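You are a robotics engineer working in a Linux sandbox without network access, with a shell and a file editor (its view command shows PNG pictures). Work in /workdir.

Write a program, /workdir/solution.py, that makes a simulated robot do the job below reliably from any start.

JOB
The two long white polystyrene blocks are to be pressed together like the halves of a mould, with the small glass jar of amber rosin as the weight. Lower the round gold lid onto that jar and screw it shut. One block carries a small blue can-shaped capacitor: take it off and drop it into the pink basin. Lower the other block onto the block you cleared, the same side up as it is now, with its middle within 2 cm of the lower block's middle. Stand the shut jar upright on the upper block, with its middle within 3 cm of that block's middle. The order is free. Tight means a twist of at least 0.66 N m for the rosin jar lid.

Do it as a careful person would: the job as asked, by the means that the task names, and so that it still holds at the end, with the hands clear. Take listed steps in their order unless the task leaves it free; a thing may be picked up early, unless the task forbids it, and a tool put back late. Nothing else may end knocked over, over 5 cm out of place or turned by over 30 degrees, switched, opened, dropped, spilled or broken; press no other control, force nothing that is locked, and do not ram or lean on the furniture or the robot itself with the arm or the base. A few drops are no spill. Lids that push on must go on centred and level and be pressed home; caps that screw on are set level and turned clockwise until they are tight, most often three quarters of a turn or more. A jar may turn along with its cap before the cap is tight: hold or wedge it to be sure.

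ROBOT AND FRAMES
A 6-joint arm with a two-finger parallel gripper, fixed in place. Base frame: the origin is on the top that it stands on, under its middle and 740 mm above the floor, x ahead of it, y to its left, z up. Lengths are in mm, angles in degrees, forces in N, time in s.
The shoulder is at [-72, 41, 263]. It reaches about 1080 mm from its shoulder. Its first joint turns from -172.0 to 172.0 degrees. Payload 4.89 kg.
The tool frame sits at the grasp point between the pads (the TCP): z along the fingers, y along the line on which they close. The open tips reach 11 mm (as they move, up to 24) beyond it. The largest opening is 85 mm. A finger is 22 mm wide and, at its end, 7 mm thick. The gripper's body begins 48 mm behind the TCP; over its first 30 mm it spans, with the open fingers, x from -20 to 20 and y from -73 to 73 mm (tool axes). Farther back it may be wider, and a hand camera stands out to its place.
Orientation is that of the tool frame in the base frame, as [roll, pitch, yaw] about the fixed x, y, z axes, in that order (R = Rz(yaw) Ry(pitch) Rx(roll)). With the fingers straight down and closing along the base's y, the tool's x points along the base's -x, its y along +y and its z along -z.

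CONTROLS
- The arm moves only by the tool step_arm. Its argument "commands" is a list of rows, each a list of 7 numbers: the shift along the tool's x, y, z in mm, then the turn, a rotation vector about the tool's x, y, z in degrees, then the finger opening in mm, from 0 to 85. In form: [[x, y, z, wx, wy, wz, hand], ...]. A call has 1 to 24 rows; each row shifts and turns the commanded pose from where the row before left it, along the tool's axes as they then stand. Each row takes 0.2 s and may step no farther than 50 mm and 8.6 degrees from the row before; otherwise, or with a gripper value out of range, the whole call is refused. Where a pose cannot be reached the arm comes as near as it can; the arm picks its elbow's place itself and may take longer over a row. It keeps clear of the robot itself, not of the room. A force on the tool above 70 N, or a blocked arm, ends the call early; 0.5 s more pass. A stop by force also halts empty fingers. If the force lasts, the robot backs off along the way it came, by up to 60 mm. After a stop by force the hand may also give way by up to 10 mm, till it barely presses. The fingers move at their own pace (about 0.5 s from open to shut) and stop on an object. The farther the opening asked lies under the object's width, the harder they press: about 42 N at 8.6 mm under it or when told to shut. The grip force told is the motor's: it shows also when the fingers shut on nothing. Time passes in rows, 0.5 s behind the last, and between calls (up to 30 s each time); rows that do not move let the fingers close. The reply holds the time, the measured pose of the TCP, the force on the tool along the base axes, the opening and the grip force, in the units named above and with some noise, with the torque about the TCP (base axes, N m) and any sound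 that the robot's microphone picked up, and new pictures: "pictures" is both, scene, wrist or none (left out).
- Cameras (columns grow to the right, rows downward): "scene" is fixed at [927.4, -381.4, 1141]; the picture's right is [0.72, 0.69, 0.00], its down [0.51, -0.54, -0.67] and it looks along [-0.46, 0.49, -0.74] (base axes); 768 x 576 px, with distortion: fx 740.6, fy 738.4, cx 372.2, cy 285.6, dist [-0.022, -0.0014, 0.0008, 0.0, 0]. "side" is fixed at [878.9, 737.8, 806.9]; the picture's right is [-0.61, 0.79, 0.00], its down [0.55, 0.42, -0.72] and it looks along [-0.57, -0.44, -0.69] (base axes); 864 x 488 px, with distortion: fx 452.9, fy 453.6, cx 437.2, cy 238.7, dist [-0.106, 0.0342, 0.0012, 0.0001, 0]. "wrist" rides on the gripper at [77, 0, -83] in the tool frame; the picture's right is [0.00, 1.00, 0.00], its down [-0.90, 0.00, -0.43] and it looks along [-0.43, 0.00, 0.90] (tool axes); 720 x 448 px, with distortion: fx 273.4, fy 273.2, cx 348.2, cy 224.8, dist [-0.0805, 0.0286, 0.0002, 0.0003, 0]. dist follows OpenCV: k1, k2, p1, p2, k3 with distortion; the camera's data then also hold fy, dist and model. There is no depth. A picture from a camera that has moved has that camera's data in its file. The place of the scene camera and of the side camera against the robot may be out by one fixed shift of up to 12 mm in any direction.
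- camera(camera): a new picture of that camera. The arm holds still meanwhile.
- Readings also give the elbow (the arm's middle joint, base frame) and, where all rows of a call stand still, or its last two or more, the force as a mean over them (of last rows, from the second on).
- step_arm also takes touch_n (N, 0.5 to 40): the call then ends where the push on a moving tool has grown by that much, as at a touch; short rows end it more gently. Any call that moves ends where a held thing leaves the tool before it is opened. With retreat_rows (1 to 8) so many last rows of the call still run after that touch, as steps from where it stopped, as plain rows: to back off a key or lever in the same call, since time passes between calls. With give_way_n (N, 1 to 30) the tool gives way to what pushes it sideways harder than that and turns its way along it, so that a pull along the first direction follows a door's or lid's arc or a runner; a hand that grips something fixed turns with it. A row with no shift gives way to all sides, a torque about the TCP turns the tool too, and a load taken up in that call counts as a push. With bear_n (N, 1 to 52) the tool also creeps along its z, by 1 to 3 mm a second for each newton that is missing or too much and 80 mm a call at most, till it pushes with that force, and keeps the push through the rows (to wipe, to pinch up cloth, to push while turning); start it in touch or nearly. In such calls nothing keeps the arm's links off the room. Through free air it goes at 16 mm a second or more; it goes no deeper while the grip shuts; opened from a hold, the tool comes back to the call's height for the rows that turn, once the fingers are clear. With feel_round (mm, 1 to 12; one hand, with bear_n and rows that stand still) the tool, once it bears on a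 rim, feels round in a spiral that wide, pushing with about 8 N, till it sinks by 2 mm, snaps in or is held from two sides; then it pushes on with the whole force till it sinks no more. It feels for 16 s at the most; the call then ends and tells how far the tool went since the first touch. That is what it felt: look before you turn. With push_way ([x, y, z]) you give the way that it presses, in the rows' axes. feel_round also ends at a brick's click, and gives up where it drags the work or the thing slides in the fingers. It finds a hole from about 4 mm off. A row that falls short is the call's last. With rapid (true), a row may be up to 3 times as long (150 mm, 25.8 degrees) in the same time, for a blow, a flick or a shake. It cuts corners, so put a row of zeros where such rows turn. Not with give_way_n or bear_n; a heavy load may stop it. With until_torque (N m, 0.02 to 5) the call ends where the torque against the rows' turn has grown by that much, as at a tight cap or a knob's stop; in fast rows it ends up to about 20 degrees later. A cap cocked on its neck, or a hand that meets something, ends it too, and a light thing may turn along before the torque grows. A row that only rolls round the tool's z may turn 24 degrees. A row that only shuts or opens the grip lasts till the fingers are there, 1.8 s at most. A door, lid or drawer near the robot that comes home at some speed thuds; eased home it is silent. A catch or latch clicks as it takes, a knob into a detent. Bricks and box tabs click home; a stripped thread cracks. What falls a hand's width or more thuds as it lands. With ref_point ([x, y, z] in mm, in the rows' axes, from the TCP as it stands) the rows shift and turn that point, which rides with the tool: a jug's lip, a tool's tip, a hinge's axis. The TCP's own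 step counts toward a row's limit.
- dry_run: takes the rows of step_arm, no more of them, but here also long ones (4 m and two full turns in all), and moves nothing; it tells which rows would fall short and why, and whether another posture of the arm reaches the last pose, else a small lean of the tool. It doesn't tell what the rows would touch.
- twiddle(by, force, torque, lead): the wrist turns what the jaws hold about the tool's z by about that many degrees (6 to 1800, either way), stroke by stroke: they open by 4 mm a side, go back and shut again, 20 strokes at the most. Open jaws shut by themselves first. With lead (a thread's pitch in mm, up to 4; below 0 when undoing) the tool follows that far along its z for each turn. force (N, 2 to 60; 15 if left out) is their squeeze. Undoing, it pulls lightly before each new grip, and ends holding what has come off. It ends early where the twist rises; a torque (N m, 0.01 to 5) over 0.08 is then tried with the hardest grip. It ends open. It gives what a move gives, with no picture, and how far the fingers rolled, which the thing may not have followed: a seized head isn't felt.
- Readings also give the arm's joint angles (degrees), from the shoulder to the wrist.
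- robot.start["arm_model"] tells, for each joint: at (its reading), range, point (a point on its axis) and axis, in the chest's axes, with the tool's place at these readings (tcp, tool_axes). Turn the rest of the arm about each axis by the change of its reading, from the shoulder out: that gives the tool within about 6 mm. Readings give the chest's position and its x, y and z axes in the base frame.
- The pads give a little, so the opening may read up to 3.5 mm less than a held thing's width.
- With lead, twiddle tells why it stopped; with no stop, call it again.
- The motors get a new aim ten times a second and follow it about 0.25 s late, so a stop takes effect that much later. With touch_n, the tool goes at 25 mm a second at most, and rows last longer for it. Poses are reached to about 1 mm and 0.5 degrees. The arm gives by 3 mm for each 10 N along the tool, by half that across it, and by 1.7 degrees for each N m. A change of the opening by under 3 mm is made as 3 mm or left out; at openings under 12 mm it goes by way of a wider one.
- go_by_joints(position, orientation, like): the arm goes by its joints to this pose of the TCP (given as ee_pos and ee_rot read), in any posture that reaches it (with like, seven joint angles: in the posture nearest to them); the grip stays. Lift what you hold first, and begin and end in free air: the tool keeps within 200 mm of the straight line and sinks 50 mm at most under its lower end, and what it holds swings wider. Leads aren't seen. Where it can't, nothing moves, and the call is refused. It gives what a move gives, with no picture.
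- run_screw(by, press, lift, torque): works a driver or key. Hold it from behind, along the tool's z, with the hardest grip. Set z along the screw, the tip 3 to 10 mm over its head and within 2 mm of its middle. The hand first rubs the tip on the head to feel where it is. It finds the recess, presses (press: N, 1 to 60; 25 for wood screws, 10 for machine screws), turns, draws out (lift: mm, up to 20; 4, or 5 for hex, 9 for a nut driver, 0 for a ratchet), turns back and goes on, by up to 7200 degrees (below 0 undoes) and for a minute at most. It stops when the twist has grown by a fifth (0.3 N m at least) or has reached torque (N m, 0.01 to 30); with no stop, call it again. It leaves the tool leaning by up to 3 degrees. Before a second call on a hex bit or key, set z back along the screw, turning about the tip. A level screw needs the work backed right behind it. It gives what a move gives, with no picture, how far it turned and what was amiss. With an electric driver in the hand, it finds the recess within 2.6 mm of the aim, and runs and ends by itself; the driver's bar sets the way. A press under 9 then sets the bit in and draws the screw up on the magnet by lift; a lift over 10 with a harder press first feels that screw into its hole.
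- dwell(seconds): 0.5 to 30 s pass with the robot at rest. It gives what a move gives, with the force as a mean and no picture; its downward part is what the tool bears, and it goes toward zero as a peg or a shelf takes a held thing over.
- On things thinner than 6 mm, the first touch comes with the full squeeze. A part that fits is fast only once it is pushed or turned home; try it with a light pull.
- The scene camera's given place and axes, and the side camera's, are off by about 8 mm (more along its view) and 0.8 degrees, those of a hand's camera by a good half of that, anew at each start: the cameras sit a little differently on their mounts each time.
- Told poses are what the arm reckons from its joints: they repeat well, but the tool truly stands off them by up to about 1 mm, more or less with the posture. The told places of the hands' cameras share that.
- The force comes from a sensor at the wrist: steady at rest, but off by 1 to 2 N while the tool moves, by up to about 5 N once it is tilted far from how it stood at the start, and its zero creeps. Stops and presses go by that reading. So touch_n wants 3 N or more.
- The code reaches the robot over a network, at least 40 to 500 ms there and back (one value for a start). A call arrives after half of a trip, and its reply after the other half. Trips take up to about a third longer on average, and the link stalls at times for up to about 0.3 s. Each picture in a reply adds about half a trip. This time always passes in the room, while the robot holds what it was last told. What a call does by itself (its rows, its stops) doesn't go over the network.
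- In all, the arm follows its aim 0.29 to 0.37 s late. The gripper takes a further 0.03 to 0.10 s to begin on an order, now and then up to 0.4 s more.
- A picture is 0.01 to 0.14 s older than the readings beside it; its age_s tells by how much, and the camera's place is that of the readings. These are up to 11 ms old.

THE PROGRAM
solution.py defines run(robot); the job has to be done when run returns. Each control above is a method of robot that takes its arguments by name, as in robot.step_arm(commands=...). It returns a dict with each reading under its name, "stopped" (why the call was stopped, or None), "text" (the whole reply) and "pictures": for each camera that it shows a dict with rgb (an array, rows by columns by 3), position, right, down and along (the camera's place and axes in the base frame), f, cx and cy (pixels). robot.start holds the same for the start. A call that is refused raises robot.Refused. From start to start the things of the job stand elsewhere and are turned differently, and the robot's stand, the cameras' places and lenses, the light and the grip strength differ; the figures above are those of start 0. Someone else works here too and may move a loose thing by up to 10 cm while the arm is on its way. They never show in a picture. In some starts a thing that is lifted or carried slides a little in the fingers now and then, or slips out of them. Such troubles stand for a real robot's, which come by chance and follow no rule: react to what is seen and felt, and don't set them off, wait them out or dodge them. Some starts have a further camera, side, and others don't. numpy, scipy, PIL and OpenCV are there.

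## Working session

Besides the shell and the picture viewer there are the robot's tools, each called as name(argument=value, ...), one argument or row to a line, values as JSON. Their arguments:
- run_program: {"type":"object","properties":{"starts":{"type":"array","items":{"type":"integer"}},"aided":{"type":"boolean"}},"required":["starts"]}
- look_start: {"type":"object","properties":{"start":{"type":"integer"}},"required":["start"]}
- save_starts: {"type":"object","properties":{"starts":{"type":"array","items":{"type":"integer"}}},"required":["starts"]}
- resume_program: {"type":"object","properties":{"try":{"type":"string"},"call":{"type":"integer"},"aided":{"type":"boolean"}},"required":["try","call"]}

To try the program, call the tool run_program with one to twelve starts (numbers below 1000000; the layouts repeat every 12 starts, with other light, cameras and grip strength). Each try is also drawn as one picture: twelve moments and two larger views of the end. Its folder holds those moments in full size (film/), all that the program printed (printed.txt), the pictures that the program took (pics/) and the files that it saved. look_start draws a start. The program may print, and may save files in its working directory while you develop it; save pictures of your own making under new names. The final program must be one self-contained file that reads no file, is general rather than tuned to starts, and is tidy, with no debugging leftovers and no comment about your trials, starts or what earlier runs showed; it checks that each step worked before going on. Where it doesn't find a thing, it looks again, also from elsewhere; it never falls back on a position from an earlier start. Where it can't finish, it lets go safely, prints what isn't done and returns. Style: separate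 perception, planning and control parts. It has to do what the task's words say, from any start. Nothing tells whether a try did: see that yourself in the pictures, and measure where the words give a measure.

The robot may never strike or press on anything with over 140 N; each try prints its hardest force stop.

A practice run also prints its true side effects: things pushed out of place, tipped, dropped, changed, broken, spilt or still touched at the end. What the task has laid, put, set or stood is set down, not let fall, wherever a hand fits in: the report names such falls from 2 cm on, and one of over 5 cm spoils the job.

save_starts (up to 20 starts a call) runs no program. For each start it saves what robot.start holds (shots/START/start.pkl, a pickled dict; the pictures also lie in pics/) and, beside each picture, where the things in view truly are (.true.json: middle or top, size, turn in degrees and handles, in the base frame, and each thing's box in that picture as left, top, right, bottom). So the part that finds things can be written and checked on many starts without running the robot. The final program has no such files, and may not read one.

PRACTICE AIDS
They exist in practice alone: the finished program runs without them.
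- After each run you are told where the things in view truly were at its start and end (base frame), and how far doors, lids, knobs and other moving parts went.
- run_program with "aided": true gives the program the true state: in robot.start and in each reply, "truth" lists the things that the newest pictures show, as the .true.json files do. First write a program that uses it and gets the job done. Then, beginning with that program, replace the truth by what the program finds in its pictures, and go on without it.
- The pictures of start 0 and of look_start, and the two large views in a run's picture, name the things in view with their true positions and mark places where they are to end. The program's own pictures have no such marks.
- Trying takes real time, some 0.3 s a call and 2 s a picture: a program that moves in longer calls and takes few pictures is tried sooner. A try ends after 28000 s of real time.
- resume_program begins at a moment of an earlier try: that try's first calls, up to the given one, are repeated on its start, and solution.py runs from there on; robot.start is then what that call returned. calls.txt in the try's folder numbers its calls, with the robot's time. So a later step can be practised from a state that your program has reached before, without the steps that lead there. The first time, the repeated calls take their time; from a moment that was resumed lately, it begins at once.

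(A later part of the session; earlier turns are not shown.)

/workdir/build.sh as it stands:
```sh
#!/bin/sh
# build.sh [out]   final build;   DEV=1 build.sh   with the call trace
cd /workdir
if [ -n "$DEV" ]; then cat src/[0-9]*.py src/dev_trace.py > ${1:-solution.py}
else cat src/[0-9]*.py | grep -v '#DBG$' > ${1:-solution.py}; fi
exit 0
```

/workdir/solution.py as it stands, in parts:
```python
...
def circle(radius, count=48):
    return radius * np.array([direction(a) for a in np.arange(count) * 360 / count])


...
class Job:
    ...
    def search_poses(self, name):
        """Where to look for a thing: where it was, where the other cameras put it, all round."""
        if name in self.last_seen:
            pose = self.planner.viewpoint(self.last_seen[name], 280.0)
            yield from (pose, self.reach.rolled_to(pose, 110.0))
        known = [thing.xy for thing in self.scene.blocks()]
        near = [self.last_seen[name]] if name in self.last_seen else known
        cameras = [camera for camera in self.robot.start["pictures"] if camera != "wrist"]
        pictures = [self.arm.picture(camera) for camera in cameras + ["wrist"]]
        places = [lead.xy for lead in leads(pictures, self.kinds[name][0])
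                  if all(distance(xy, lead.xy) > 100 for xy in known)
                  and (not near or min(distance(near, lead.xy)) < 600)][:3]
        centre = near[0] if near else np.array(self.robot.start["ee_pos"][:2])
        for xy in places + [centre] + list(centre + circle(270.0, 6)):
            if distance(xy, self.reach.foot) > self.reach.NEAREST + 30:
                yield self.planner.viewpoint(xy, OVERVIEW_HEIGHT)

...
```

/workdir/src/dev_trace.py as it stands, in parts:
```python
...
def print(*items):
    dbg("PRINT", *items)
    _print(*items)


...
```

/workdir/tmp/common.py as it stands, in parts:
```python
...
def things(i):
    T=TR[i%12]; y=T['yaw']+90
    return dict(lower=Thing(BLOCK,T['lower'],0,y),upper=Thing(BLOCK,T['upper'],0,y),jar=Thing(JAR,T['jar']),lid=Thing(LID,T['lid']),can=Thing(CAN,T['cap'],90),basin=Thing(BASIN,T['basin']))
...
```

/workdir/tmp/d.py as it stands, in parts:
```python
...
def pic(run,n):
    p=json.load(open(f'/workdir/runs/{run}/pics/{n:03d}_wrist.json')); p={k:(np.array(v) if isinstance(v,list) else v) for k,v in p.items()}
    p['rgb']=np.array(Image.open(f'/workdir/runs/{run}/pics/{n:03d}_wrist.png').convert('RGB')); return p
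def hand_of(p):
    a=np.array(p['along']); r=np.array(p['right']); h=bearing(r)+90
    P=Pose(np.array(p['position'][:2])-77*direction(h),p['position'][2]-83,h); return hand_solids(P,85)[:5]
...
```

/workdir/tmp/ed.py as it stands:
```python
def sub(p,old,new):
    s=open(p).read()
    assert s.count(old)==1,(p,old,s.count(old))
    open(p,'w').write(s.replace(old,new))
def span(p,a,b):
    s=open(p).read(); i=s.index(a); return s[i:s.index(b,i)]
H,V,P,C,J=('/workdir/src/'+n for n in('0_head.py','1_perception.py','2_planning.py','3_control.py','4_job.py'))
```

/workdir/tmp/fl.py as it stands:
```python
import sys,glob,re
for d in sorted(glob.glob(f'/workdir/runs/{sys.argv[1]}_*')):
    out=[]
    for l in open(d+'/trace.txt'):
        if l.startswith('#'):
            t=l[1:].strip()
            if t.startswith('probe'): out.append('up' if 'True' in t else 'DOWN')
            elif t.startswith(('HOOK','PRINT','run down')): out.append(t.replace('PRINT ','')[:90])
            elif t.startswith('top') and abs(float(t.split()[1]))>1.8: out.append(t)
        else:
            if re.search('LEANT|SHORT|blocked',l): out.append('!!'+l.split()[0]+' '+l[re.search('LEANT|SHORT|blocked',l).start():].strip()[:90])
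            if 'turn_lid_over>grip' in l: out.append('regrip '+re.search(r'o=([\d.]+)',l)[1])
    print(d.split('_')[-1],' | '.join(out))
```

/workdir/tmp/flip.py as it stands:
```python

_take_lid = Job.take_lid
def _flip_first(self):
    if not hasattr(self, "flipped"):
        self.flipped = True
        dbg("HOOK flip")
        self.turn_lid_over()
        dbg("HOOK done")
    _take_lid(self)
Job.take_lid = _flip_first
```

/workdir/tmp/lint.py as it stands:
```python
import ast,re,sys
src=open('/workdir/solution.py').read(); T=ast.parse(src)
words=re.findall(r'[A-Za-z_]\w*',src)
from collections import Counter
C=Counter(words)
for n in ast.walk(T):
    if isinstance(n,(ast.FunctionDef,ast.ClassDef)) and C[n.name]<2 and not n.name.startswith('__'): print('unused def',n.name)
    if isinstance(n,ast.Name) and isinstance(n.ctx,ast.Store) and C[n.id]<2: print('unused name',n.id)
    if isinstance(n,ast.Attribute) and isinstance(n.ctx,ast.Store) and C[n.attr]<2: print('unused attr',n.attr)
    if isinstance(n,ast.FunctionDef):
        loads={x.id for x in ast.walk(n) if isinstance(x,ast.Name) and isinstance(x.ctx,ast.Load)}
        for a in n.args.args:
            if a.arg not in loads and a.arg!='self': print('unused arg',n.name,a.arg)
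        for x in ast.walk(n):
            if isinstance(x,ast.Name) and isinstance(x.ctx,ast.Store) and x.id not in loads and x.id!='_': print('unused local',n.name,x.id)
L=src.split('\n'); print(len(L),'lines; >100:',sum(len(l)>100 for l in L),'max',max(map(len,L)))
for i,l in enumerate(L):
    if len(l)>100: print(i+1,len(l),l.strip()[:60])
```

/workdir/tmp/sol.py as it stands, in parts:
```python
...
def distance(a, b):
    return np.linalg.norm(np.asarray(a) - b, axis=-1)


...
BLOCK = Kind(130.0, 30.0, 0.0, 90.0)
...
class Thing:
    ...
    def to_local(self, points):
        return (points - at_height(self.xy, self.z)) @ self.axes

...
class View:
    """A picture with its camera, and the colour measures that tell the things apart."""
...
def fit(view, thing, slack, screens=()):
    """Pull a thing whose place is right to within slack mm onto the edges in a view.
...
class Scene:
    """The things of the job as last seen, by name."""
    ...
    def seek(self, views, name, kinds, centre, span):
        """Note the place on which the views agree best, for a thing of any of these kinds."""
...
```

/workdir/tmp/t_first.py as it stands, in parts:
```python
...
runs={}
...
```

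```bash
cd /workdir/tmp && cat > e.py <<'E'
from t_first import *
def two(item):
    s,run=item; T=things(s); out=[]
    ns=sorted(int(os.path.basename(f)[:3]) for f in glob.glob(f'/workdir/runs/{run}/pics/*_wrist.png'))[1:13]
    for n in ns:
        p=pic(run,n); v=View(p,screens=hand_of(p))
        if not 360<p['position'][2]<440 or distance(p['position'][:2],T['lower'].xy)>130: continue
        S=Scene(); first=fit(v,T['upper'],16); S.things['A']=first.thing if first.sure else T['upper']
        ok=S.seek([v],'B',[BLOCK],T['upper'].xy,400) and distance(S.things['B'].xy,T['lower'].xy)<20
        d=T['lower'].to_local(np.array(p['position']))
        out.append(f"({abs(d[0]):.0f},{d[1]*np.sign(T['lower'].to_local(np.array([0,0,0.]))[1])*-1:+.0f}){'Y' if ok else 'n'}")
    return s,out
with Pool(2) as p:
    for s,o in p.map(two,[(s,r) for s,r in runs.items() if s%12 in (10,4,8)]): print(s,s%12,' '.join(o))
E
timeout 500 python e.py
```

```text
10 10 (9,-77)Y (78,-3)Y (1,-77)Y (74,+91)Y
4 4 (20,-72)Y (72,-0)Y (5,-77)Y (82,+89)Y
124 4 (13,-73)Y (78,+2)Y (2,-75)Y (75,+93)Y
128 8 (16,-83)Y (77,-9)Y (3,-85)Y (76,+82)Y
130 10 (6,-83)Y (85,-7)Y (6,-84)Y (70,+83)Y
136 4 (81,+64)Y (20,-70)Y (74,+1)Y
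140 8 (14,-75)Y (78,+2)Y (3,-75)Y (75,+92)Y
142 10 (9,-77)Y (79,-2)Y (2,-78)Y (74,+90)Y
148 4 (15,-88)Y (82,-11)Y (6,-88)Y (74,+78)Y
160 4 (12,-76)Y (76,-0)Y (1,-77)Y (78,+91)Y
164 8 (14,-77)Y (6,-68)Y
166 10 (69,-90)n (69,-90)n (69,-90)n (6,-74)Y (82,+2)Y (4,-74)Y (71,+94)Y
172 4 (17,-75)Y (75,-3)Y (4,-80)Y (81,+87)Y
176 8 (5,-70)Y (88,+3)Y (10,-72)Y (65,+95)Y
200 8 (22,-78)Y (21,-83)Y (71,-6)Y (6,-84)Y
202 10 (11,-73)Y (75,+2)Y
208 4 (18,-86)Y (78,-9)Y (2,-86)Y (77,+80)Y
212 8 (17,-83)Y (75,-9)Y (4,-84)Y (78,+84)Y
214 10 (69,+72)n (69,+72)n (12,-76)Y (75,-3)Y (3,-78)Y (78,+90)Y
220 4 (21,-81)Y (70,-9)Y (8,-85)Y (83,+82)Y
```

```bash
cd /workdir/tmp && python - <<'E'
from ed import *
sub(J,'''        for xy in places + [centre] + list(centre + circle(270.0, 6)):
''','''        for xy in [*places, centre, *centre + circle(100.0, 4), *centre + circle(270.0, 6)]:
''')
E
cd .. && ./build.sh && python tmp/lint.py && DEV=1 ./build.sh && cat tmp/flip.py >> solution.py
```

```text
1656 lines; >100: 0 max 100
```

run_program(
  starts=[214,217,218],
  aided=true,
)

```text
start 214: the program ran to its end; ended at 386 s after 214 calls; force stops 0; side effects: none; picture: runs/061_start214/film.png
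truly, at the start (base frame, mm): rosin jar middle [113.0, 644.0, 21.0], turned 175.0 degrees; dead capacitor middle [0.0, 520.0, 108.0], turned -90.0 degrees; scrap basin middle [295.0, 260.0, 52.0], turned -90.0 degrees; polystyrene packing block middle [2.0, 435.0, 45.0], turned -90.0 degrees; polystyrene packing block middle [0.0, 520.0, 45.0], turned -90.0 degrees; memory stick middle [165.0, 518.0, 35.0], turned -90.0 degrees; usb hub middle [165.0, 490.0, 9.0], turned -90.0 degrees; rosin jar lid middle [50.0, 770.0, 5.0], turned -90.0 degrees
truly, at the end (base frame, mm): rosin jar middle [-1.0, 522.0, 200.0], turned 72.0 degrees; dead capacitor middle [283.0, 229.0, 22.0], turned 152.0 degrees; scrap basin middle [295.0, 260.0, 52.0], turned -90.0 degrees; polystyrene packing block middle [0.0, 523.0, 135.0], turned -91.0 degrees; polystyrene packing block middle [0.0, 521.0, 45.0], turned -90.0 degrees; rosin jar lid middle [-1.0, 522.0, 219.0], turned 138.0 degrees; memory stick middle [165.0, 518.0, 35.0], turned -90.0 degrees; usb hub middle [165.0, 490.0, 9.0], turned -90.0 degrees
truly, parts that move: up arrow key slides from 0 (shut) to 1 (open) mm: -0 at the start, -0 to -0 on the way, -0 at the end; slash key slides from 0 (shut) to 1 (open) mm: -0 at the start, -0 to -0 on the way, -0 at the end; close bracket key slides from 0 (shut) to 1 (open) mm: -0 at the start, -0 to -0 on the way, -0 at the end; enter key slides from 0 (shut) to 1 (open) mm: -0 at the start, -0 to -0 on the way, -0 at the end; equals key slides from 0 (shut) to 1 (open) mm: -0 at the start, -0 to -0 on the way, -0 at the end; lamp switch slides from 0 (shut) to 12 (open) mm: 12 at the start, 12 to 12 on the way, 12 at the end; forward arrow key slides from 0 (shut)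 to 1 (open) mm: -0 at the start, -0 to -0 on the way, -0 at the end; quote key slides from 0 (shut) to 1 (open) mm: -0 at the start, -0 to -0 on the way, -0 at the end
The job is done.

start 217: the program ran to its end; ended at 385 s after 209 calls; force stops 0; side effects: none; picture: runs/061_start217/film.png
truly, at the start (base frame, mm): rosin jar middle [197.0, 737.0, 21.0], turned 1.0 degrees; dead capacitor middle [0.0, 670.0, 108.0], turned -90.0 degrees; scrap basin middle [295.0, 410.0, 52.0], turned -90.0 degrees; polystyrene packing block middle [0.0, 410.0, 45.0], turned -90.0 degrees; polystyrene packing block middle [0.0, 670.0, 45.0], turned -90.0 degrees; gooseneck lamp middle [490.0, 330.0, 99.0], turned -90.0 degrees; lamp switch middle [445.0, 255.0, 33.0], slid to 12.0 (shut 0.0, open 12.0); black wire offcut middle [355.0, 489.0, 63.0]; sound jack plug middle [496.0, 510.0, 40.0], turned -102.0 degrees; screen power plug middle [496.0, 498.0, 28.0], turned -102.0 degrees; scrap circuit board middle [317.0, 432.0, 9.0], turned -65.0 degrees; keyboard receiver plug middle [502.0, 530.0, 36.0], turned -102.0 degrees; hub usb plug middle [491.0, 533.0, 28.0], turned -102.0 degrees; screen power cable middle [578.0, 463.0, 18.0]; old heat sink middle [259.0, 425.0, 13.0], turned -105.0 degrees; touch screen usb plug middle [496.0, 554.0, 34.0], turned -102.0 degrees
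truly, at the end (base frame, mm): rosin jar middle [0.0, 671.0, 200.0], turned -43.0 degrees; dead capacitor middle [285.0, 376.0, 22.0], turned 147.0 degrees; scrap basin middle [295.0, 410.0, 52.0], turned -90.0 degrees; polystyrene packing block middle [0.0, 670.0, 135.0], turned -90.0 degrees; polystyrene packing block middle [0.0, 670.0, 45.0], turned -90.0 degrees; rosin jar lid middle [0.0, 671.0, 219.0], turned 127.0 degrees; memory stick middle [165.0, 668.0, 35.0], turned -90.0 degrees; usb hub middle [165.0, 640.0, 9.0], turned -90.0 degrees
truly, parts that move: lamp switch slides from 0 (shut) to 12 (open) mm: 12 at the start, 12 to 12 on the way, 12 at the end; enter key slides from 0 (shut) to 1 (open) mm: -0 at the start, -0 to -0 on the way, -0 at the end; up arrow key slides from 0 (shut) to 1 (open) mm: -0 at the start, -0 to -0 on the way, -0 at the end; slash key slides from 0 (shut) to 1 (open) mm: -0 at the start, -0 to -0 on the way, -0 at the end; close bracket key slides from 0 (shut) to 1 (open) mm: -0 at the start, -0 to -0 on the way, -0 at the end; equals key slides from 0 (shut) to 1 (open) mm: -0 at the start, -0 to -0 on the way, -0 at the end; copy key slides from 0 (shut) to 1 (open) mm: -0 at the start, -0 to -0 on the way, -0 at the end; mute key slides from 0 (shut) to 1 (open) mm: -0 at the start, -0 to -0 on the way, -0 at the end
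The job is done.

start 218: the program ran to its end; ended at 373 s after 210 calls; force stops 0; side effects: none; picture: runs/061_start218/film.png
truly, at the start (base frame, mm): rosin jar middle [960.0, 105.0, 21.0], turned -90.0 degrees; dead capacitor middle [770.0, 0.0, 108.0], turned 180.0 degrees; scrap basin middle [510.0, -295.0, 52.0], turned 180.0 degrees; polystyrene packing block middle [419.0, 35.0, 45.0], turned -180.0 degrees; polystyrene packing block middle [770.0, 0.0, 45.0], turned -180.0 degrees
truly, at the end (base frame, mm): rosin jar middle [772.0, 0.0, 200.0], turned -174.0 degrees; dead capacitor middle [478.0, -284.0, 22.0], turned 62.0 degrees; scrap basin middle [510.0, -295.0, 52.0], turned 180.0 degrees; polystyrene packing block middle [772.0, 0.0, 135.0], turned 179.0 degrees; polystyrene packing block middle [770.0, 0.0, 45.0], turned 180.0 degrees; rosin jar lid middle [772.0, 0.0, 219.0], turned -16.0 degrees; memory stick middle [768.0, -165.0, 35.0], turned 180.0 degrees; usb hub middle [740.0, -165.0, 9.0], turned 180.0 degrees
truly, parts that move: enter key slides from 0 (shut) to 1 (open) mm: -0 at the start, -0 to -0 on the way, -0 at the end; up arrow key slides from 0 (shut) to 1 (open) mm: -0 at the start, -0 to -0 on the way, -0 at the end; slash key slides from 0 (shut) to 1 (open) mm: -0 at the start, -0 to -0 on the way, -0 at the end; close bracket key slides from 0 (shut) to 1 (open) mm: -0 at the start, -0 to -0 on the way, -0 at the end; equals key slides from 0 (shut) to 1 (open) mm: -0 at the start, -0 to -0 on the way, -0 at the end; lamp switch slides from 0 (shut) to 12 (open) mm: 12 at the start, 12 to 12 on the way, 12 at the end; forward arrow key slides from 0 (shut) to 1 (open) mm: -0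 at the start, -0 to -0 on the way, -0 at the end; quote key slides from 0 (shut) to 1 (open) mm: -0 at the start, -0 to -0 on the way, -0 at the end
The job is done.
```

```bash
cd /workdir && python tmp/fl.py 061; grep -l LEANT runs/059*/trace.txt runs/06*/trace.txt; ./build.sh && python tmp/lint.py; echo "dbg: $(grep -c dbg solution.py)"; grep -n "open(\|truth\|pickle\|json\|HOOK" solution.py; python -m py_compile solution.py && cp solution.py tmp/good_062.py && rm -rf tmp/src_062 && cp -r src tmp/src_062; cat tmp/sum.py tmp/rel.py
```

```text
start214 HOOK flip | regrip 56.8 | HOOK done | DOWN | regrip 56.8 | up | run down 98 -1.1 | !!183 SHORT  row 10 (row 10: the arm would meet the robot's body; short by 5.0 mm and 1.0 degree | !!191 SHORT  row 7 (row 7: the arm would meet the robot's body; short by 6.0 mm and 0.0 degrees) | The job is done.
start217 HOOK flip | regrip 56.2 | HOOK done | DOWN | regrip 56.2 | up | run down 90 -1.6 | The job is done.
start218 HOOK flip | regrip 56.5 | HOOK done | DOWN | regrip 56.5 | up | run down 109 -1.6 | The job is done.
1656 lines; >100: 0 max 100
dbg: 0
"""sum.py RUN [all] : debug notes of all starts of a run, compact"""
import sys,glob,re
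for d in sorted(glob.glob(f'/workdir/runs/{sys.argv[1]}_*'),key=lambda d:int(d.split('start')[-1])):
    out=[]; n=0; tw=[]
    for l in open(d+'/trace.txt'):
        if not l.startswith('#'):
            n=int(l.split()[0])
            if 'SOUND' in l and 'thud' in l: out.append(f'THUD@{n}')
            if 'passed its' in l and 'press_and' not in l: out.append(f'FORCESTOP@{n}')
            continue
        l=l[1:].strip()
        if l.startswith('twist'):
            w=l.split(); t='X' if w[3]=='inf' else 'fold' if float(w[5])>47 else f'OK{w[2]}' if 'torque' in l else f'{float(w[3]):.0f}/{float(w[4]):.2f}'
            if out and out[-1].startswith('tw '): out[-1]+=' '+t
            else: out.append('tw '+t)
        elif l.startswith('top'):
            if abs(float(l.split()[1]))>1.2: out.append(l)
        elif l.startswith('mount'): out.append('cal'+l.split(']')[1].split('[')[0].rstrip())
        elif l.startswith('feel'): out.append('feel:'+('ok' if 'sank' in l else l[20:70]))
        elif l.startswith('PRINT'): out.append(f'@{n} '+l[6:110].upper()[:1]+l[7:110])
        else: out.append(re.sub(r'(\.\d)\d+',r'\1',re.sub(r'\s+',' ',l)))
    print(d.split('/')[-1].split('_')[1][5:]+':',' | '.join(out))
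"""rel.py RUN: lid-jar yaw after each stroke"""
import sys,glob,re
for d in sorted(glob.glob(f'/workdir/runs/{sys.argv[1]}*'),key=lambda d:int(d.split('start')[-1])):
    out=[]; last=None; pend=''
    for l in open(d+'/trace.txt'):
        if l.startswith('#'):
            w=l[1:].split()
            if w[0]=='twist': pend+=f'd{w[1]}:'+('X' if w[3]=='inf' else 'fold' if float(w[5])>47 else f'OK{w[2]}' if 'torque' in l else f'{float(w[3]):.0f}')
            if 'run down' in l: pend+='rd'+l.split()[3]
            continue
        js=re.findall(r'rosin jar \[([-\d.]+), ([-\d.]+), ([-\d.]+)\] y([-\d.]+)',l)
        if len(js)==2 and abs(float(js[0][0])-float(js[1][0]))<6 and abs(float(js[0][1])-float(js[1][1]))<6 and pend:
            js.sort(key=lambda j:float(j[2]))
            out.append(f"{pend}>{(float(js[1][3])-float(js[0][3])+180)%360-180:.0f}"); pend=''
    print(d.split('start')[-1]+':',' '.join(out),pend)
```

run_program(
  starts=[224,225,226,227,228,229,230,231,232,233,234,235],
)

```text
start 224: the program ran to its end; ended at 428 s after 209 calls; force stops 1, the hardest at 72 N; side effects: none; picture: runs/062_start224/film.png
truly, at the start (base frame, mm): rosin jar middle [564.0, 404.0, 21.0], turned -124.0 degrees; dead capacitor middle [368.0, 368.0, 108.0], turned -135.0 degrees; scrap basin middle [392.0, -24.0, 52.0], turned -135.0 degrees; polystyrene packing block middle [269.0, 301.0, 45.0], turned -135.0 degrees; polystyrene packing block middle [368.0, 368.0, 45.0], turned -135.0 degrees
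truly, at the end (base frame, mm): rosin jar middle [367.0, 369.0, 200.0], turned -84.0 degrees; dead capacitor middle [362.0, -37.0, 22.0], turned 107.0 degrees; scrap basin middle [392.0, -24.0, 52.0], turned -135.0 degrees; polystyrene packing block middle [367.0, 368.0, 135.0], turned -136.0 degrees; polystyrene packing block middle [368.0, 368.0, 45.0], turned -135.0 degrees; rosin jar lid middle [367.0, 369.0, 219.0], turned -94.0 degrees; memory stick middle [483.0, 250.0, 35.0], turned -135.0 degrees; usb hub middle [463.0, 230.0, 9.0], turned -135.0 degrees
truly, parts that move: up arrow key slides from 0 (shut) to 1 (open) mm: -0 at the start, -0 to -0 on the way, -0 at the end; slash key slides from 0 (shut) to 1 (open) mm: -0 at the start, -0 to -0 on the way, -0 at the end; close bracket key slides from 0 (shut) to 1 (open) mm: -0 at the start, -0 to -0 on the way, -0 at the end; enter key slides from 0 (shut) to 1 (open) mm: -0 at the start, -0 to -0 on the way, -0 at the end; equals key slides from 0 (shut) to 1 (open) mm: -0 at the start, -0 to -0 on the way, -0 at the end; lamp switch slides from 0 (shut) to 12 (open) mm: 12 at the start, 12 to 12 on the way, 12 at the end; forward arrow key slides from 0 (shut) to 1 (open) mm: -0 at the start, -0 to -0 on the way, -0 at the end; quote key slides from 0 (shut) to 1 (open) mm: -0 at the start, -0 to -0 on the way, -0 at the end
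tighten: the jar turns along before the lid is tight
The job is done.

start 225: the program ran to its end; ended at 544 s after 274 calls; force stops 1, the hardest at 71 N; side effects: none; picture: runs/062_start225/film.png
truly, at the start (base frame, mm): rosin jar middle [813.0, 58.0, 21.0], turned 81.0 degrees; dead capacitor middle [570.0, 0.0, 108.0], turned 180.0 degrees; scrap basin middle [310.0, -295.0, 52.0], turned 180.0 degrees; polystyrene packing block middle [424.0, 7.0, 45.0], turned -180.0 degrees; polystyrene packing block middle [570.0, 0.0, 45.0], turned -180.0 degrees; memory stick middle [568.0, -165.0, 35.0], turned 180.0 degrees; usb hub middle [540.0, -165.0, 9.0], turned 180.0 degrees; rosin jar lid middle [820.0, -50.0, 5.0], turned -180.0 degrees; touch screen middle [617.0, -341.0, 25.0], turned 176.0 degrees; hub cable middle [436.0, -316.0, 7.0]; black wire offcut middle [389.0, -355.0, 63.0]; reversing camera lead middle [824.0, -283.0, 4.0]; screen cable middle [466.0, -362.0, 7.0]; touch screen cable middle [462.0, -379.0, 11.0]; old heat sink middle [325.0, -259.0, 13.0], turned 165.0 degrees
truly, at the end (base frame, mm): rosin jar middle [572.0, 0.0, 200.0], turned 73.0 degrees; dead capacitor middle [276.0, -286.0, 22.0], turned 57.0 degrees; scrap basin middle [310.0, -295.0, 52.0], turned 180.0 degrees; polystyrene packing block middle [570.0, 1.0, 135.0], turned -180.0 degrees; polystyrene packing block middle [570.0, 0.0, 45.0], turned 180.0 degrees; rosin jar lid middle [572.0, 0.0, 219.0], turned -152.0 degrees; memory stick middle [568.0, -165.0, 35.0], turned 180.0 degrees; usb hub middle [540.0, -165.0, 9.0], turned 180.0 degrees
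truly, parts that move: copy key slides from 0 (shut) to 1 (open) mm: -0 at the start, -0 to -0 on the way, -0 at the end; equals key slides from 0 (shut) to 1 (open) mm: -0 at the start, -0 to -0 on the way, -0 at the end; mute key slides from 0 (shut) to 1 (open) mm: -0 at the start, -0 to -0 on the way, -0 at the end; minus key slides from 0 (shut) to 1 (open) mm: -0 at the start, -0 to -0 on the way, -0 at the end; close bracket key slides from 0 (shut) to 1 (open) mm: -0 at the start, -0 to -0 on the way, -0 at the end; function four key slides from 0 (shut) to 1 (open) mm: -0 at the start, -0 to -0 on the way, -0 at the end; function five key slides from 0 (shut) to 1 (open) mm: -0 at the start, -0 to -0 on the way, -0 at the end; open bracket key slides from 0 (shut) to 1 (open) mm: -0 at the start, -0 to -0 on the way, -0 at the end
tighten: the jar turns along before the lid is tight
tighten: the jar turns along before the lid is tight
The job is done.

start 226: the program ran to its end; ended at 238 s after 133 calls; force stops 0; side effects: none; picture: runs/062_start226/film.png
truly, at the start (base frame, mm): rosin jar middle [113.0, 644.0, 21.0], turned 175.0 degrees; dead capacitor middle [0.0, 520.0, 108.0], turned -90.0 degrees; scrap basin middle [295.0, 260.0, 52.0], turned -90.0 degrees; polystyrene packing block middle [2.0, 435.0, 45.0], turned -90.0 degrees; polystyrene packing block middle [0.0, 520.0, 45.0], turned -90.0 degrees; memory stick middle [165.0, 518.0, 35.0], turned -90.0 degrees; usb hub middle [165.0, 490.0, 9.0], turned -90.0 degrees; rosin jar lid middle [50.0, 770.0, 5.0], turned -90.0 degrees; touch screen middle [341.0, 567.0, 25.0], turned -94.0 degrees; reversing camera lead middle [284.0, 773.0, 4.0]; slash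 key middle [304.0, 812.0, 14.0], slid to -0.0 (shut 0.0, open 1.0); close bracket key middle [312.0, 807.0, 14.0], slid to -0.0 (shut 0.0, open 1.0); equals key middle [320.0, 802.0, 14.0], slid to -0.0 (shut 0.0, open 1.0); forward arrow key middle [303.0, 827.0, 14.0], slid to -0.0 (shut 0.0, open 1.0); enter key middle [295.0, 834.0, 14.0], slid to -0.0 (shut 0.0, open 1.0); quote key middle [311.0, 822.0, 14.0], slid to -0.0 (shut 0.0, open 1.0)
truly, at the end (base frame, mm): rosin jar middle [1.0, 519.0, 200.0], turned 126.0 degrees; dead capacitor middle [285.0, 226.0, 22.0], turned 151.0 degrees; scrap basin middle [295.0, 260.0, 52.0], turned -90.0 degrees; polystyrene packing block middle [0.0, 520.0, 135.0], turned -90.0 degrees; polystyrene packing block middle [0.0, 520.0, 45.0], turned -90.0 degrees; rosin jar lid middle [1.0, 519.0, 219.0], turned -133.0 degrees; memory stick middle [165.0, 518.0, 35.0], turned -90.0 degrees; usb hub middle [165.0, 490.0, 9.0], turned -90.0 degrees
truly, parts that move: slash key slides from 0 (shut) to 1 (open) mm: -0 at the start, -0 to -0 on the way, -0 at the end; close bracket key slides from 0 (shut) to 1 (open) mm: -0 at the start, -0 to -0 on the way, -0 at the end; equals key slides from 0 (shut) to 1 (open) mm: -0 at the start, -0 to -0 on the way, -0 at the end; forward arrow key slides from 0 (shut) to 1 (open) mm: -0 at the start, -0 to -0 on the way, -0 at the end; enter key slides from 0 (shut) to 1 (open) mm: -0 at the start, -0 to -0 on the way, -0 at the end; quote key slides from 0 (shut) to 1 (open) mm: -0 at the start, -0 to -0 on the way, -0 at the end; copy key slides from 0 (shut) to 1 (open) mm: -0 at the start, -0 to -0 on the way, -0 at the end; mute key slides from 0 (shut) to 1 (open) mm: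 -0 at the start, -0 to -0 on the way, -0 at the end
The job is done.

start 227: the program ran to its end; ended at 359 s after 186 calls; force stops 1, the hardest at 72 N; side effects: none; picture: runs/062_start227/film.png
truly, at the start (base frame, mm): rosin jar middle [791.0, -95.0, 21.0], turned -179.0 degrees; dead capacitor middle [670.0, 0.0, 108.0], turned 180.0 degrees; scrap basin middle [410.0, -295.0, 52.0], turned 180.0 degrees; polystyrene packing block middle [466.0, 27.0, 45.0], turned -180.0 degrees; polystyrene packing block middle [670.0, 0.0, 45.0], turned -180.0 degrees
truly, at the end (base frame, mm): rosin jar middle [670.0, 0.0, 200.0], turned 83.0 degrees; dead capacitor middle [378.0, -285.0, 22.0], turned 58.0 degrees; scrap basin middle [410.0, -295.0, 52.0], turned 180.0 degrees; polystyrene packing block middle [671.0, 1.0, 135.0], turned 180.0 degrees; polystyrene packing block middle [670.0, 0.0, 45.0], turned -180.0 degrees; rosin jar lid middle [670.0, 0.0, 219.0], turned 120.0 degrees; memory stick middle [668.0, -165.0, 35.0], turned 180.0 degrees; usb hub middle [640.0, -165.0, 9.0], turned 180.0 degrees
truly, parts that move: up arrow key slides from 0 (shut) to 1 (open) mm: -0 at the start, -0 to -0 on the way, -0 at the end; slash key slides from 0 (shut) to 1 (open) mm: -0 at the start, -0 to -0 on the way, -0 at the end; close bracket key slides from 0 (shut) to 1 (open) mm: -0 at the start, -0 to -0 on the way, -0 at the end; enter key slides from 0 (shut) to 1 (open) mm: -0 at the start, -0 to -0 on the way, -0 at the end; equals key slides from 0 (shut) to 1 (open) mm: -0 at the start, -0 to -0 on the way, -0 at the end; lamp switch slides from 0 (shut) to 12 (open) mm: 12 at the start, 12 to 12 on the way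, 12 at the end; forward arrow key slides from 0 (shut) to 1 (open) mm: -0 at the start, -0 to -0 on the way, -0 at the end; quote key slides from 0 (shut) to 1 (open) mm: -0 at the start, -0 to -0 on the way, -0 at the end
shut_jar: the fingers did not get round the jar
The job is done.

start 228: the program ran to its end; ended at 299 s after 161 calls; force stops 0; side effects: none; picture: runs/062_start228/film.png
truly, at the start (base frame, mm): rosin jar middle [448.0, 497.0, 21.0], turned -136.0 degrees; dead capacitor middle [403.0, 403.0, 108.0], turned -135.0 degrees; scrap basin middle [428.0, 11.0, 52.0], turned -135.0 degrees; polystyrene packing block middle [242.0, 265.0, 45.0], turned -135.0 degrees; polystyrene packing block middle [403.0, 403.0, 45.0], turned -135.0 degrees; memory stick middle [518.0, 285.0, 35.0], turned -135.0 degrees; usb hub middle [498.0, 265.0, 9.0], turned -135.0 degrees; black wire offcut middle [526.0, 24.0, 63.0]; hub cable middle [532.0, 85.0, 7.0]; touch screen middle [677.0, 196.0, 25.0], turned -139.0 degrees; old heat sink middle [413.0, 47.0, 13.0], turned -150.0 degrees; screen cable middle [585.0, 74.0, 7.0]; touch screen cable middle [594.0, 59.0, 11.0]; rosin jar lid middle [615.0, 545.0, 5.0], turned -135.0 degrees; scrap circuit board middle [459.0, 11.0, 9.0], turned -110.0 degrees
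truly, at the end (base frame, mm): rosin jar middle [403.0, 402.0, 200.0], turned 72.0 degrees; dead capacitor middle [396.0, -6.0, 22.0], turned 107.0 degrees; scrap basin middle [428.0, 11.0, 52.0], turned -135.0 degrees; polystyrene packing block middle [402.0, 403.0, 135.0], turned -136.0 degrees; polystyrene packing block middle [403.0, 403.0, 45.0], turned -135.0 degrees; rosin jar lid middle [403.0, 402.0, 219.0], turned 77.0 degrees; memory stick middle [518.0, 285.0, 35.0], turned -135.0 degrees; usb hub middle [498.0, 265.0, 9.0], turned -135.0 degrees
truly, parts that move: up arrow key slides from 0 (shut) to 1 (open) mm: -0 at the start, -0 to -0 on the way, -0 at the end; enter key slides from 0 (shut) to 1 (open) mm: -0 at the start, -0 to -0 on the way, -0 at the end; forward arrow key slides from 0 (shut) to 1 (open) mm: -0 at the start, -0 to -0 on the way, -0 at the end; slash key slides from 0 (shut) to 1 (open) mm: -0 at the start, -0 to -0 on the way, -0 at the end; quote key slides from 0 (shut) to 1 (open) mm: -0 at the start, -0 to -0 on the way, -0 at the end; back arrow key slides from 0 (shut) to 1 (open) mm: -0 at the start, -0 to -0 on the way, -0 at the end; close bracket key slides from 0 (shut) to 1 (open) mm: -0 at the start, -0 to -0 on the way, -0 at the end; del key slides from 0 (shut) to 1 (open) mm: -0 at the start, -0 to -0 on the way, -0 at the end
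The job is done.

start 229: the program ran to its end; ended at 246 s after 144 calls; force stops 0; side effects: none; picture: runs/062_start229/film.png
truly, at the start (base frame, mm): rosin jar middle [197.0, 737.0, 21.0], turned 1.0 degrees; dead capacitor middle [0.0, 670.0, 108.0], turned -90.0 degrees; scrap basin middle [295.0, 410.0, 52.0], turned -90.0 degrees; polystyrene packing block middle [0.0, 410.0, 45.0], turned -90.0 degrees; polystyrene packing block middle [0.0, 670.0, 45.0], turned -90.0 degrees; black wire offcut middle [355.0, 489.0, 63.0]; old heat sink middle [259.0, 425.0, 13.0], turned -105.0 degrees; scrap circuit board middle [317.0, 432.0, 9.0], turned -65.0 degrees; hub cable middle [316.0, 536.0, 7.0]; sponge middle [165.0, 240.0, 16.0]; screen cable middle [362.0, 566.0, 7.0]; touch screen cable middle [379.0, 562.0, 11.0]; gooseneck lamp middle [490.0, 330.0, 99.0], turned -90.0 degrees; lamp switch middle [445.0, 255.0, 33.0], slid to 12.0 (shut 0.0, open 12.0); sound jack plug middle [496.0, 510.0, 40.0], turned -102.0 degrees; memory stick middle [165.0, 668.0, 35.0], turned -90.0 degrees
truly, at the end (base frame, mm): rosin jar middle [-1.0, 670.0, 200.0], turned -38.0 degrees; dead capacitor middle [286.0, 376.0, 22.0], turned 139.0 degrees; scrap basin middle [295.0, 410.0, 52.0], turned -90.0 degrees; polystyrene packing block middle [-1.0, 671.0, 135.0], turned -90.0 degrees; polystyrene packing block middle [0.0, 670.0, 45.0], turned -90.0 degrees; rosin jar lid middle [-1.0, 670.0, 219.0], turned -137.0 degrees; memory stick middle [165.0, 668.0, 35.0], turned -90.0 degrees; usb hub middle [165.0, 640.0, 9.0], turned -90.0 degrees
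truly, parts that move: lamp switch slides from 0 (shut) to 12 (open) mm: 12 at the start, 12 to 12 on the way, 12 at the end; up arrow key slides from 0 (shut) to 1 (open) mm: -0 at the start, -0 to -0 on the way, -0 at the end; slash key slides from 0 (shut) to 1 (open) mm: -0 at the start, -0 to -0 on the way, -0 at the end; close bracket key slides from 0 (shut) to 1 (open) mm: -0 at the start, -0 to -0 on the way, -0 at the end; enter key slides from 0 (shut) to 1 (open) mm: -0 at the start, -0 to -0 on the way, -0 at the end; equals key slides from 0 (shut) to 1 (open) mm: -0 at the start, -0 to -0 on the way, -0 at the end; forward arrow key slides from 0 (shut) to 1 (open) mm: -0 at the start, -0 to -0 on the way, -0 at the end; quote key slides from 0 (shut) to 1 (open) mm: -0 at the start, -0 to -0 on the way, -0 at the end
The job is done.

start 230: the program ran to its end; ended at 283 s after 164 calls; force stops 0; side effects: none; picture: runs/062_start230/film.png
truly, at the start (base frame, mm): rosin jar middle [960.0, 105.0, 21.0], turned -90.0 degrees; dead capacitor middle [770.0, 0.0, 108.0], turned 180.0 degrees; scrap basin middle [510.0, -295.0, 52.0], turned 180.0 degrees; polystyrene packing block middle [419.0, 35.0, 45.0], turned -180.0 degrees; polystyrene packing block middle [770.0, 0.0, 45.0], turned -180.0 degrees; gooseneck lamp middle [430.0, -490.0, 99.0], turned 180.0 degrees; black wire offcut middle [589.0, -355.0, 63.0]; lamp switch middle [355.0, -445.0, 33.0], slid to 12.0 (shut 0.0, open 12.0); scrap circuit board middle [532.0, -317.0, 9.0], turned -155.0 degrees; old heat sink middle [525.0, -259.0, 13.0], turned 165.0 degrees; sponge middle [340.0, -165.0, 16.0]; sound jack plug middle [610.0, -496.0, 40.0],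 turned 168.0 degrees
truly, at the end (base frame, mm): rosin jar middle [770.0, 0.0, 200.0], turned 36.0 degrees; dead capacitor middle [474.0, -284.0, 22.0], turned 57.0 degrees; scrap basin middle [510.0, -295.0, 52.0], turned 180.0 degrees; polystyrene packing block middle [770.0, -1.0, 135.0], turned 179.0 degrees; polystyrene packing block middle [770.0, 0.0, 45.0], turned 180.0 degrees; rosin jar lid middle [770.0, 0.0, 219.0], turned 43.0 degrees; memory stick middle [768.0, -165.0, 35.0], turned 180.0 degrees; usb hub middle [740.0, -165.0, 9.0], turned 180.0 degrees
truly, parts that move: lamp switch slides from 0 (shut) to 12 (open) mm: 12 at the start, 12 to 12 on the way, 12 at the end; enter key slides from 0 (shut) to 1 (open) mm: -0 at the start, -0 to -0 on the way, -0 at the end; up arrow key slides from 0 (shut) to 1 (open) mm: -0 at the start, -0 to -0 on the way, -0 at the end; slash key slides from 0 (shut) to 1 (open) mm: -0 at the start, -0 to -0 on the way, -0 at the end; close bracket key slides from 0 (shut) to 1 (open) mm: -0 at the start, -0 to -0 on the way, -0 at the end; equals key slides from 0 (shut) to 1 (open) mm: -0 at the start, -0 to -0 on the way, -0 at the end; forward arrow key slides from 0 (shut) to 1 (open) mm: -0 at the start, -0 to -0 on the way, -0 at the end; quote key slides from 0 (shut) to 1 (open) mm: -0 at the start, -0 to -0 on the way, -0 at the end
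The job is done.

start 231: the program ran to its end; ended at 184 s after 117 calls; force stops 0; side effects: none; picture: runs/062_start231/film.png
truly, at the start (base frame, mm): rosin jar middle [421.0, 481.0, 21.0], turned -50.0 degrees; dead capacitor middle [368.0, 368.0, 108.0], turned -135.0 degrees; scrap basin middle [392.0, -24.0, 52.0], turned -135.0 degrees; polystyrene packing block middle [263.0, 287.0, 45.0], turned -135.0 degrees; polystyrene packing block middle [368.0, 368.0, 45.0], turned -135.0 degrees; black wire offcut middle [491.0, -11.0, 63.0]; memory stick middle [483.0, 250.0, 35.0], turned -135.0 degrees; hub cable middle [497.0, 50.0, 7.0]; usb hub middle [463.0, 230.0, 9.0], turned -135.0 degrees; screen cable middle [550.0, 38.0, 7.0]; old heat sink middle [378.0, 12.0, 13.0], turned -150.0 degrees; touch screen cable middle [559.0, 23.0, 11.0]; scrap circuit board middle [424.0, -24.0, 9.0], turned -110.0 degrees; touch screen middle [642.0, 160.0, 25.0], turned -139.0 degrees; sound jack plug middle [605.0, -95.0, 40.0], turned -147.0 degrees; touch screen usb plug middle [637.0, -65.0, 34.0], turned -147.0 degrees
truly, at the end (base frame, mm): rosin jar middle [368.0, 367.0, 200.0], turned -110.0 degrees; dead capacitor middle [362.0, -41.0, 22.0], turned 103.0 degrees; scrap basin middle [392.0, -24.0, 52.0], turned -135.0 degrees; polystyrene packing block middle [368.0, 369.0, 135.0], turned -136.0 degrees; polystyrene packing block middle [368.0, 368.0, 45.0], turned -135.0 degrees; rosin jar lid middle [368.0, 367.0, 219.0], turned 174.0 degrees; memory stick middle [483.0, 250.0, 35.0], turned -135.0 degrees; usb hub middle [463.0, 230.0, 9.0], turned -135.0 degrees
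truly, parts that move: up arrow key slides from 0 (shut) to 1 (open) mm: -0 at the start, -0 to -0 on the way, -0 at the end; slash key slides from 0 (shut) to 1 (open) mm: -0 at the start, -0 to -0 on the way, -0 at the end; close bracket key slides from 0 (shut) to 1 (open) mm: -0 at the start, -0 to -0 on the way, -0 at the end; enter key slides from 0 (shut) to 1 (open) mm: -0 at the start, -0 to -0 on the way, -0 at the end; equals key slides from 0 (shut) to 1 (open) mm: -0 at the start, -0 to -0 on the way, -0 at the end; lamp switch slides from 0 (shut) to 12 (open) mm: 12 at the start, 12 to 12 on the way, 12 at the end; forward arrow key slides from 0 (shut) to 1 (open) mm: -0 at the start, -0 to -0 on the way, -0 at the end; quote key slides from 0 (shut) to 1 (open) mm: -0 at the start, -0 to -0 on the way, -0 at the end
The job is done.

start 232: the program ran to its end; ended at 216 s after 123 calls; force stops 0; side effects: none; picture: runs/062_start232/film.png
truly, at the start (base frame, mm): rosin jar middle [469.0, 533.0, 21.0], turned -53.0 degrees; dead capacitor middle [368.0, 368.0, 108.0], turned -135.0 degrees; scrap basin middle [392.0, -24.0, 52.0], turned -135.0 degrees; polystyrene packing block middle [276.0, 286.0, 45.0], turned -135.0 degrees; polystyrene packing block middle [368.0, 368.0, 45.0], turned -135.0 degrees; black wire offcut middle [491.0, -11.0, 63.0]; sound jack plug middle [605.0, -95.0, 40.0], turned -147.0 degrees; touch screen usb plug middle [637.0, -65.0, 34.0], turned -147.0 degrees; keyboard receiver plug middle [624.0, -86.0, 36.0], turned -147.0 degrees; screen plug middle [663.0, -48.0, 30.0], turned -147.0 degrees; hub usb plug middle [618.0, -76.0, 28.0], turned -147.0 degrees; processor fan middle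 [751.0, -105.0, 50.0], turned to -0.0 degrees (shut 0.0, open 360.0); screen power plug middle [597.0, -104.0, 28.0], turned -147.0 degrees; hard drive cable middle [718.0, -172.0, 49.0]; computer board middle [716.0, -132.0, 41.0], turned -147.0 degrees; flat box of solder wire middle [632.0, -62.0, 9.0], turned -154.0 degrees
truly, at the end (base frame, mm): rosin jar middle [365.0, 367.0, 200.0], turned -179.0 degrees; dead capacitor middle [360.0, -45.0, 22.0], turned 102.0 degrees; scrap basin middle [392.0, -24.0, 52.0], turned -135.0 degrees; polystyrene packing block middle [366.0, 367.0, 135.0], turned -135.0 degrees; polystyrene packing block middle [368.0, 368.0, 45.0], turned -135.0 degrees; rosin jar lid middle [365.0, 367.0, 219.0], turned 110.0 degrees; memory stick middle [483.0, 250.0, 35.0], turned -135.0 degrees; usb hub middle [463.0, 230.0, 9.0], turned -135.0 degrees
truly, parts that move: processor fan turns from 0 (shut) to 360 (open) degrees: -0 at the start, -0 to -0 on the way, -0 at the end; close bracket key slides from 0 (shut) to 1 (open) mm: -0 at the start, -0 to -0 on the way, -0 at the end; enter key slides from 0 (shut) to 1 (open) mm: -0 at the start, -0 to -0 on the way, -0 at the end; forward arrow key slides from 0 (shut) to 1 (open) mm: -0 at the start, -0 to -0 on the way, -0 at the end; up arrow key slides from 0 (shut) to 1 (open) mm: -0 at the start, -0 to -0 on the way, -0 at the end; slash key slides from 0 (shut) to 1 (open) mm: -0 at the start, -0 to -0 on the way, -0 at the end; equals key slides from 0 (shut) to 1 (open) mm: -0 at the start, -0 to -0 on the way, -0 at the end; lamp switch slides from 0 (shut) to 12 (open) mm: 12 at the start, 12 to 12 on the way, 12 at the end
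The job is done.

start 233: the program ran to its end; ended at 214 s after 106 calls; force stops 0; side effects: none; picture: runs/062_start233/film.png
truly, at the start (base frame, mm): rosin jar middle [786.0, 93.0, 21.0], turned 1.0 degrees; dead capacitor middle [670.0, 0.0, 108.0], turned 180.0 degrees; scrap basin middle [410.0, -295.0, 52.0], turned 180.0 degrees; polystyrene packing block middle [460.0, 4.0, 45.0], turned -180.0 degrees; polystyrene packing block middle [670.0, 0.0, 45.0], turned -180.0 degrees; black wire offcut middle [489.0, -355.0, 63.0]; old heat sink middle [425.0, -259.0, 13.0], turned 165.0 degrees; scrap circuit board middle [432.0, -317.0, 9.0], turned -155.0 degrees; hub cable middle [536.0, -316.0, 7.0]; screen cable middle [566.0, -362.0, 7.0]; touch screen cable middle [562.0, -379.0, 11.0]; memory stick middle [668.0, -165.0, 35.0], turned 180.0 degrees; usb hub middle [640.0, -165.0, 9.0], turned 180.0 degrees; sponge middle [240.0, -165.0, 16.0]; sound jack plug middle [510.0, -496.0, 40.0], turned 168.0 degrees; screen power plug middle [499.0, -496.0, 28.0], turned 168.0 degrees
truly, at the end (base frame, mm): rosin jar middle [671.0, 2.0, 200.0], turned -81.0 degrees; dead capacitor middle [378.0, -283.0, 22.0], turned 61.0 degrees; scrap basin middle [410.0, -295.0, 52.0], turned 180.0 degrees; polystyrene packing block middle [671.0, 0.0, 135.0], turned 180.0 degrees; polystyrene packing block middle [670.0, 0.0, 45.0], turned 180.0 degrees; rosin jar lid middle [671.0, 2.0, 219.0], turned 105.0 degrees; memory stick middle [668.0, -165.0, 35.0], turned 180.0 degrees; usb hub middle [640.0, -165.0, 9.0], turned 180.0 degrees
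truly, parts that move: up arrow key slides from 0 (shut) to 1 (open) mm: -0 at the start, -0 to -0 on the way, -0 at the end; slash key slides from 0 (shut) to 1 (open) mm: -0 at the start, -0 to -0 on the way, -0 at the end; close bracket key slides from 0 (shut) to 1 (open) mm: -0 at the start, -0 to -0 on the way, -0 at the end; enter key slides from 0 (shut) to 1 (open) mm: -0 at the start, -0 to -0 on the way, -0 at the end; equals key slides from 0 (shut) to 1 (open) mm: -0 at the start, -0 to -0 on the way, -0 at the end; lamp switch slides from 0 (shut) to 12 (open) mm: 12 at the start, 12 to 12 on the way, 12 at the end; forward arrow key slides from 0 (shut) to 1 (open) mm: -0 at the start, -0 to -0 on the way, -0 at the end; quote key slides from 0 (shut) to 1 (open) mm: -0 at the start, -0 to -0 on the way, -0 at the end
The job is done.

start 234: the program ran to its end; ended at 200 s after 106 calls; force stops 0; side effects: none; picture: runs/062_start234/film.png
truly, at the start (base frame, mm): rosin jar middle [459.0, 583.0, 21.0], turned -142.0 degrees; dead capacitor middle [403.0, 403.0, 108.0], turned -135.0 degrees; scrap basin middle [428.0, 11.0, 52.0], turned -135.0 degrees; polystyrene packing block middle [271.0, 255.0, 45.0], turned -135.0 degrees; polystyrene packing block middle [403.0, 403.0, 45.0], turned -135.0 degrees; memory stick middle [518.0, 285.0, 35.0], turned -135.0 degrees; usb hub middle [498.0, 265.0, 9.0], turned -135.0 degrees; touch screen middle [677.0, 196.0, 25.0], turned -139.0 degrees; black wire offcut middle [526.0, 24.0, 63.0]; hub cable middle [532.0, 85.0, 7.0]; rosin jar lid middle [615.0, 545.0, 5.0], turned -135.0 degrees; old heat sink middle [413.0, 47.0, 13.0], turned -150.0 degrees
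truly, at the end (base frame, mm): rosin jar middle [403.0, 405.0, 200.0], turned 115.0 degrees; dead capacitor middle [396.0, -4.0, 22.0], turned 103.0 degrees; scrap basin middle [428.0, 11.0, 52.0], turned -135.0 degrees; polystyrene packing block middle [403.0, 404.0, 135.0], turned -135.0 degrees; polystyrene packing block middle [403.0, 403.0, 45.0], turned -135.0 degrees; rosin jar lid middle [403.0, 405.0, 219.0], turned 135.0 degrees; memory stick middle [518.0, 285.0, 35.0], turned -135.0 degrees; usb hub middle [498.0, 265.0, 9.0], turned -135.0 degrees
truly, parts that move: up arrow key slides from 0 (shut) to 1 (open) mm: -0 at the start, -0 to -0 on the way, -0 at the end; slash key slides from 0 (shut) to 1 (open) mm: -0 at the start, -0 to -0 on the way, -0 at the end; close bracket key slides from 0 (shut) to 1 (open) mm: -0 at the start, -0 to -0 on the way, -0 at the end; enter key slides from 0 (shut) to 1 (open) mm: -0 at the start, -0 to -0 on the way, -0 at the end; equals key slides from 0 (shut) to 1 (open) mm: -0 at the start, -0 to -0 on the way, -0 at the end; lamp switch slides from 0 (shut) to 12 (open) mm: 12 at the start, 12 to 12 on the way, 12 at the end; forward arrow key slides from 0 (shut) to 1 (open) mm: -0 at the start, -0 to -0 on the way, -0 at the end; quote key slides from 0 (shut) to 1 (open) mm: -0 at the start, -0 to -0 on the way, -0 at the end
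The job is done.

start 235: the program ran to its end; ended at 308 s after 163 calls; force stops 1, the hardest at 71 N; side effects: none; picture: runs/062_start235/film.png
truly, at the start (base frame, mm): rosin jar middle [590.0, -715.0, 21.0], turned 136.0 degrees; dead capacitor middle [544.0, -544.0, 108.0], turned 135.0 degrees; scrap basin middle [152.0, -569.0, 52.0], turned 135.0 degrees; polystyrene packing block middle [301.0, -234.0, 45.0], turned 135.0 degrees; polystyrene packing block middle [544.0, -544.0, 45.0], turned 135.0 degrees
truly, at the end (base frame, mm): rosin jar middle [545.0, -543.0, 200.0], turned -102.0 degrees; dead capacitor middle [135.0, -538.0, 22.0], turned 17.0 degrees; scrap basin middle [152.0, -569.0, 52.0], turned 135.0 degrees; polystyrene packing block middle [545.0, -543.0, 135.0], turned 135.0 degrees; polystyrene packing block middle [545.0, -545.0, 45.0], turned 135.0 degrees; rosin jar lid middle [545.0, -543.0, 219.0], turned -116.0 degrees; memory stick middle [426.0, -660.0, 35.0], turned 135.0 degrees; usb hub middle [407.0, -640.0, 9.0], turned 135.0 degrees
truly, parts that move: up arrow key slides from 0 (shut) to 1 (open) mm: -0 at the start, -0 to -0 on the way, -0 at the end; slash key slides from 0 (shut) to 1 (open) mm: -0 at the start, -0 to -0 on the way, -0 at the end; lamp switch slides from 0 (shut) to 12 (open) mm: 12 at the start, 12 to 12 on the way, 12 at the end; close bracket key slides from 0 (shut) to 1 (open) mm: -0 at the start, -0 to -0 on the way, -0 at the end; enter key slides from 0 (shut) to 1 (open) mm: -0 at the start, -0 to -0 on the way, -0 at the end; equals key slides from 0 (shut) to 1 (open) mm: -0 at the start, -0 to -0 on the way, -0 at the end; forward arrow key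 slides from 0 (shut) to 1 (open) mm: -0 at the start, -0 to -0 on the way, -0 at the end; quote key slides from 0 (shut) to 1 (open) mm: -0 at the start, -0 to -0 on the way, -0 at the end
The job is done.
```

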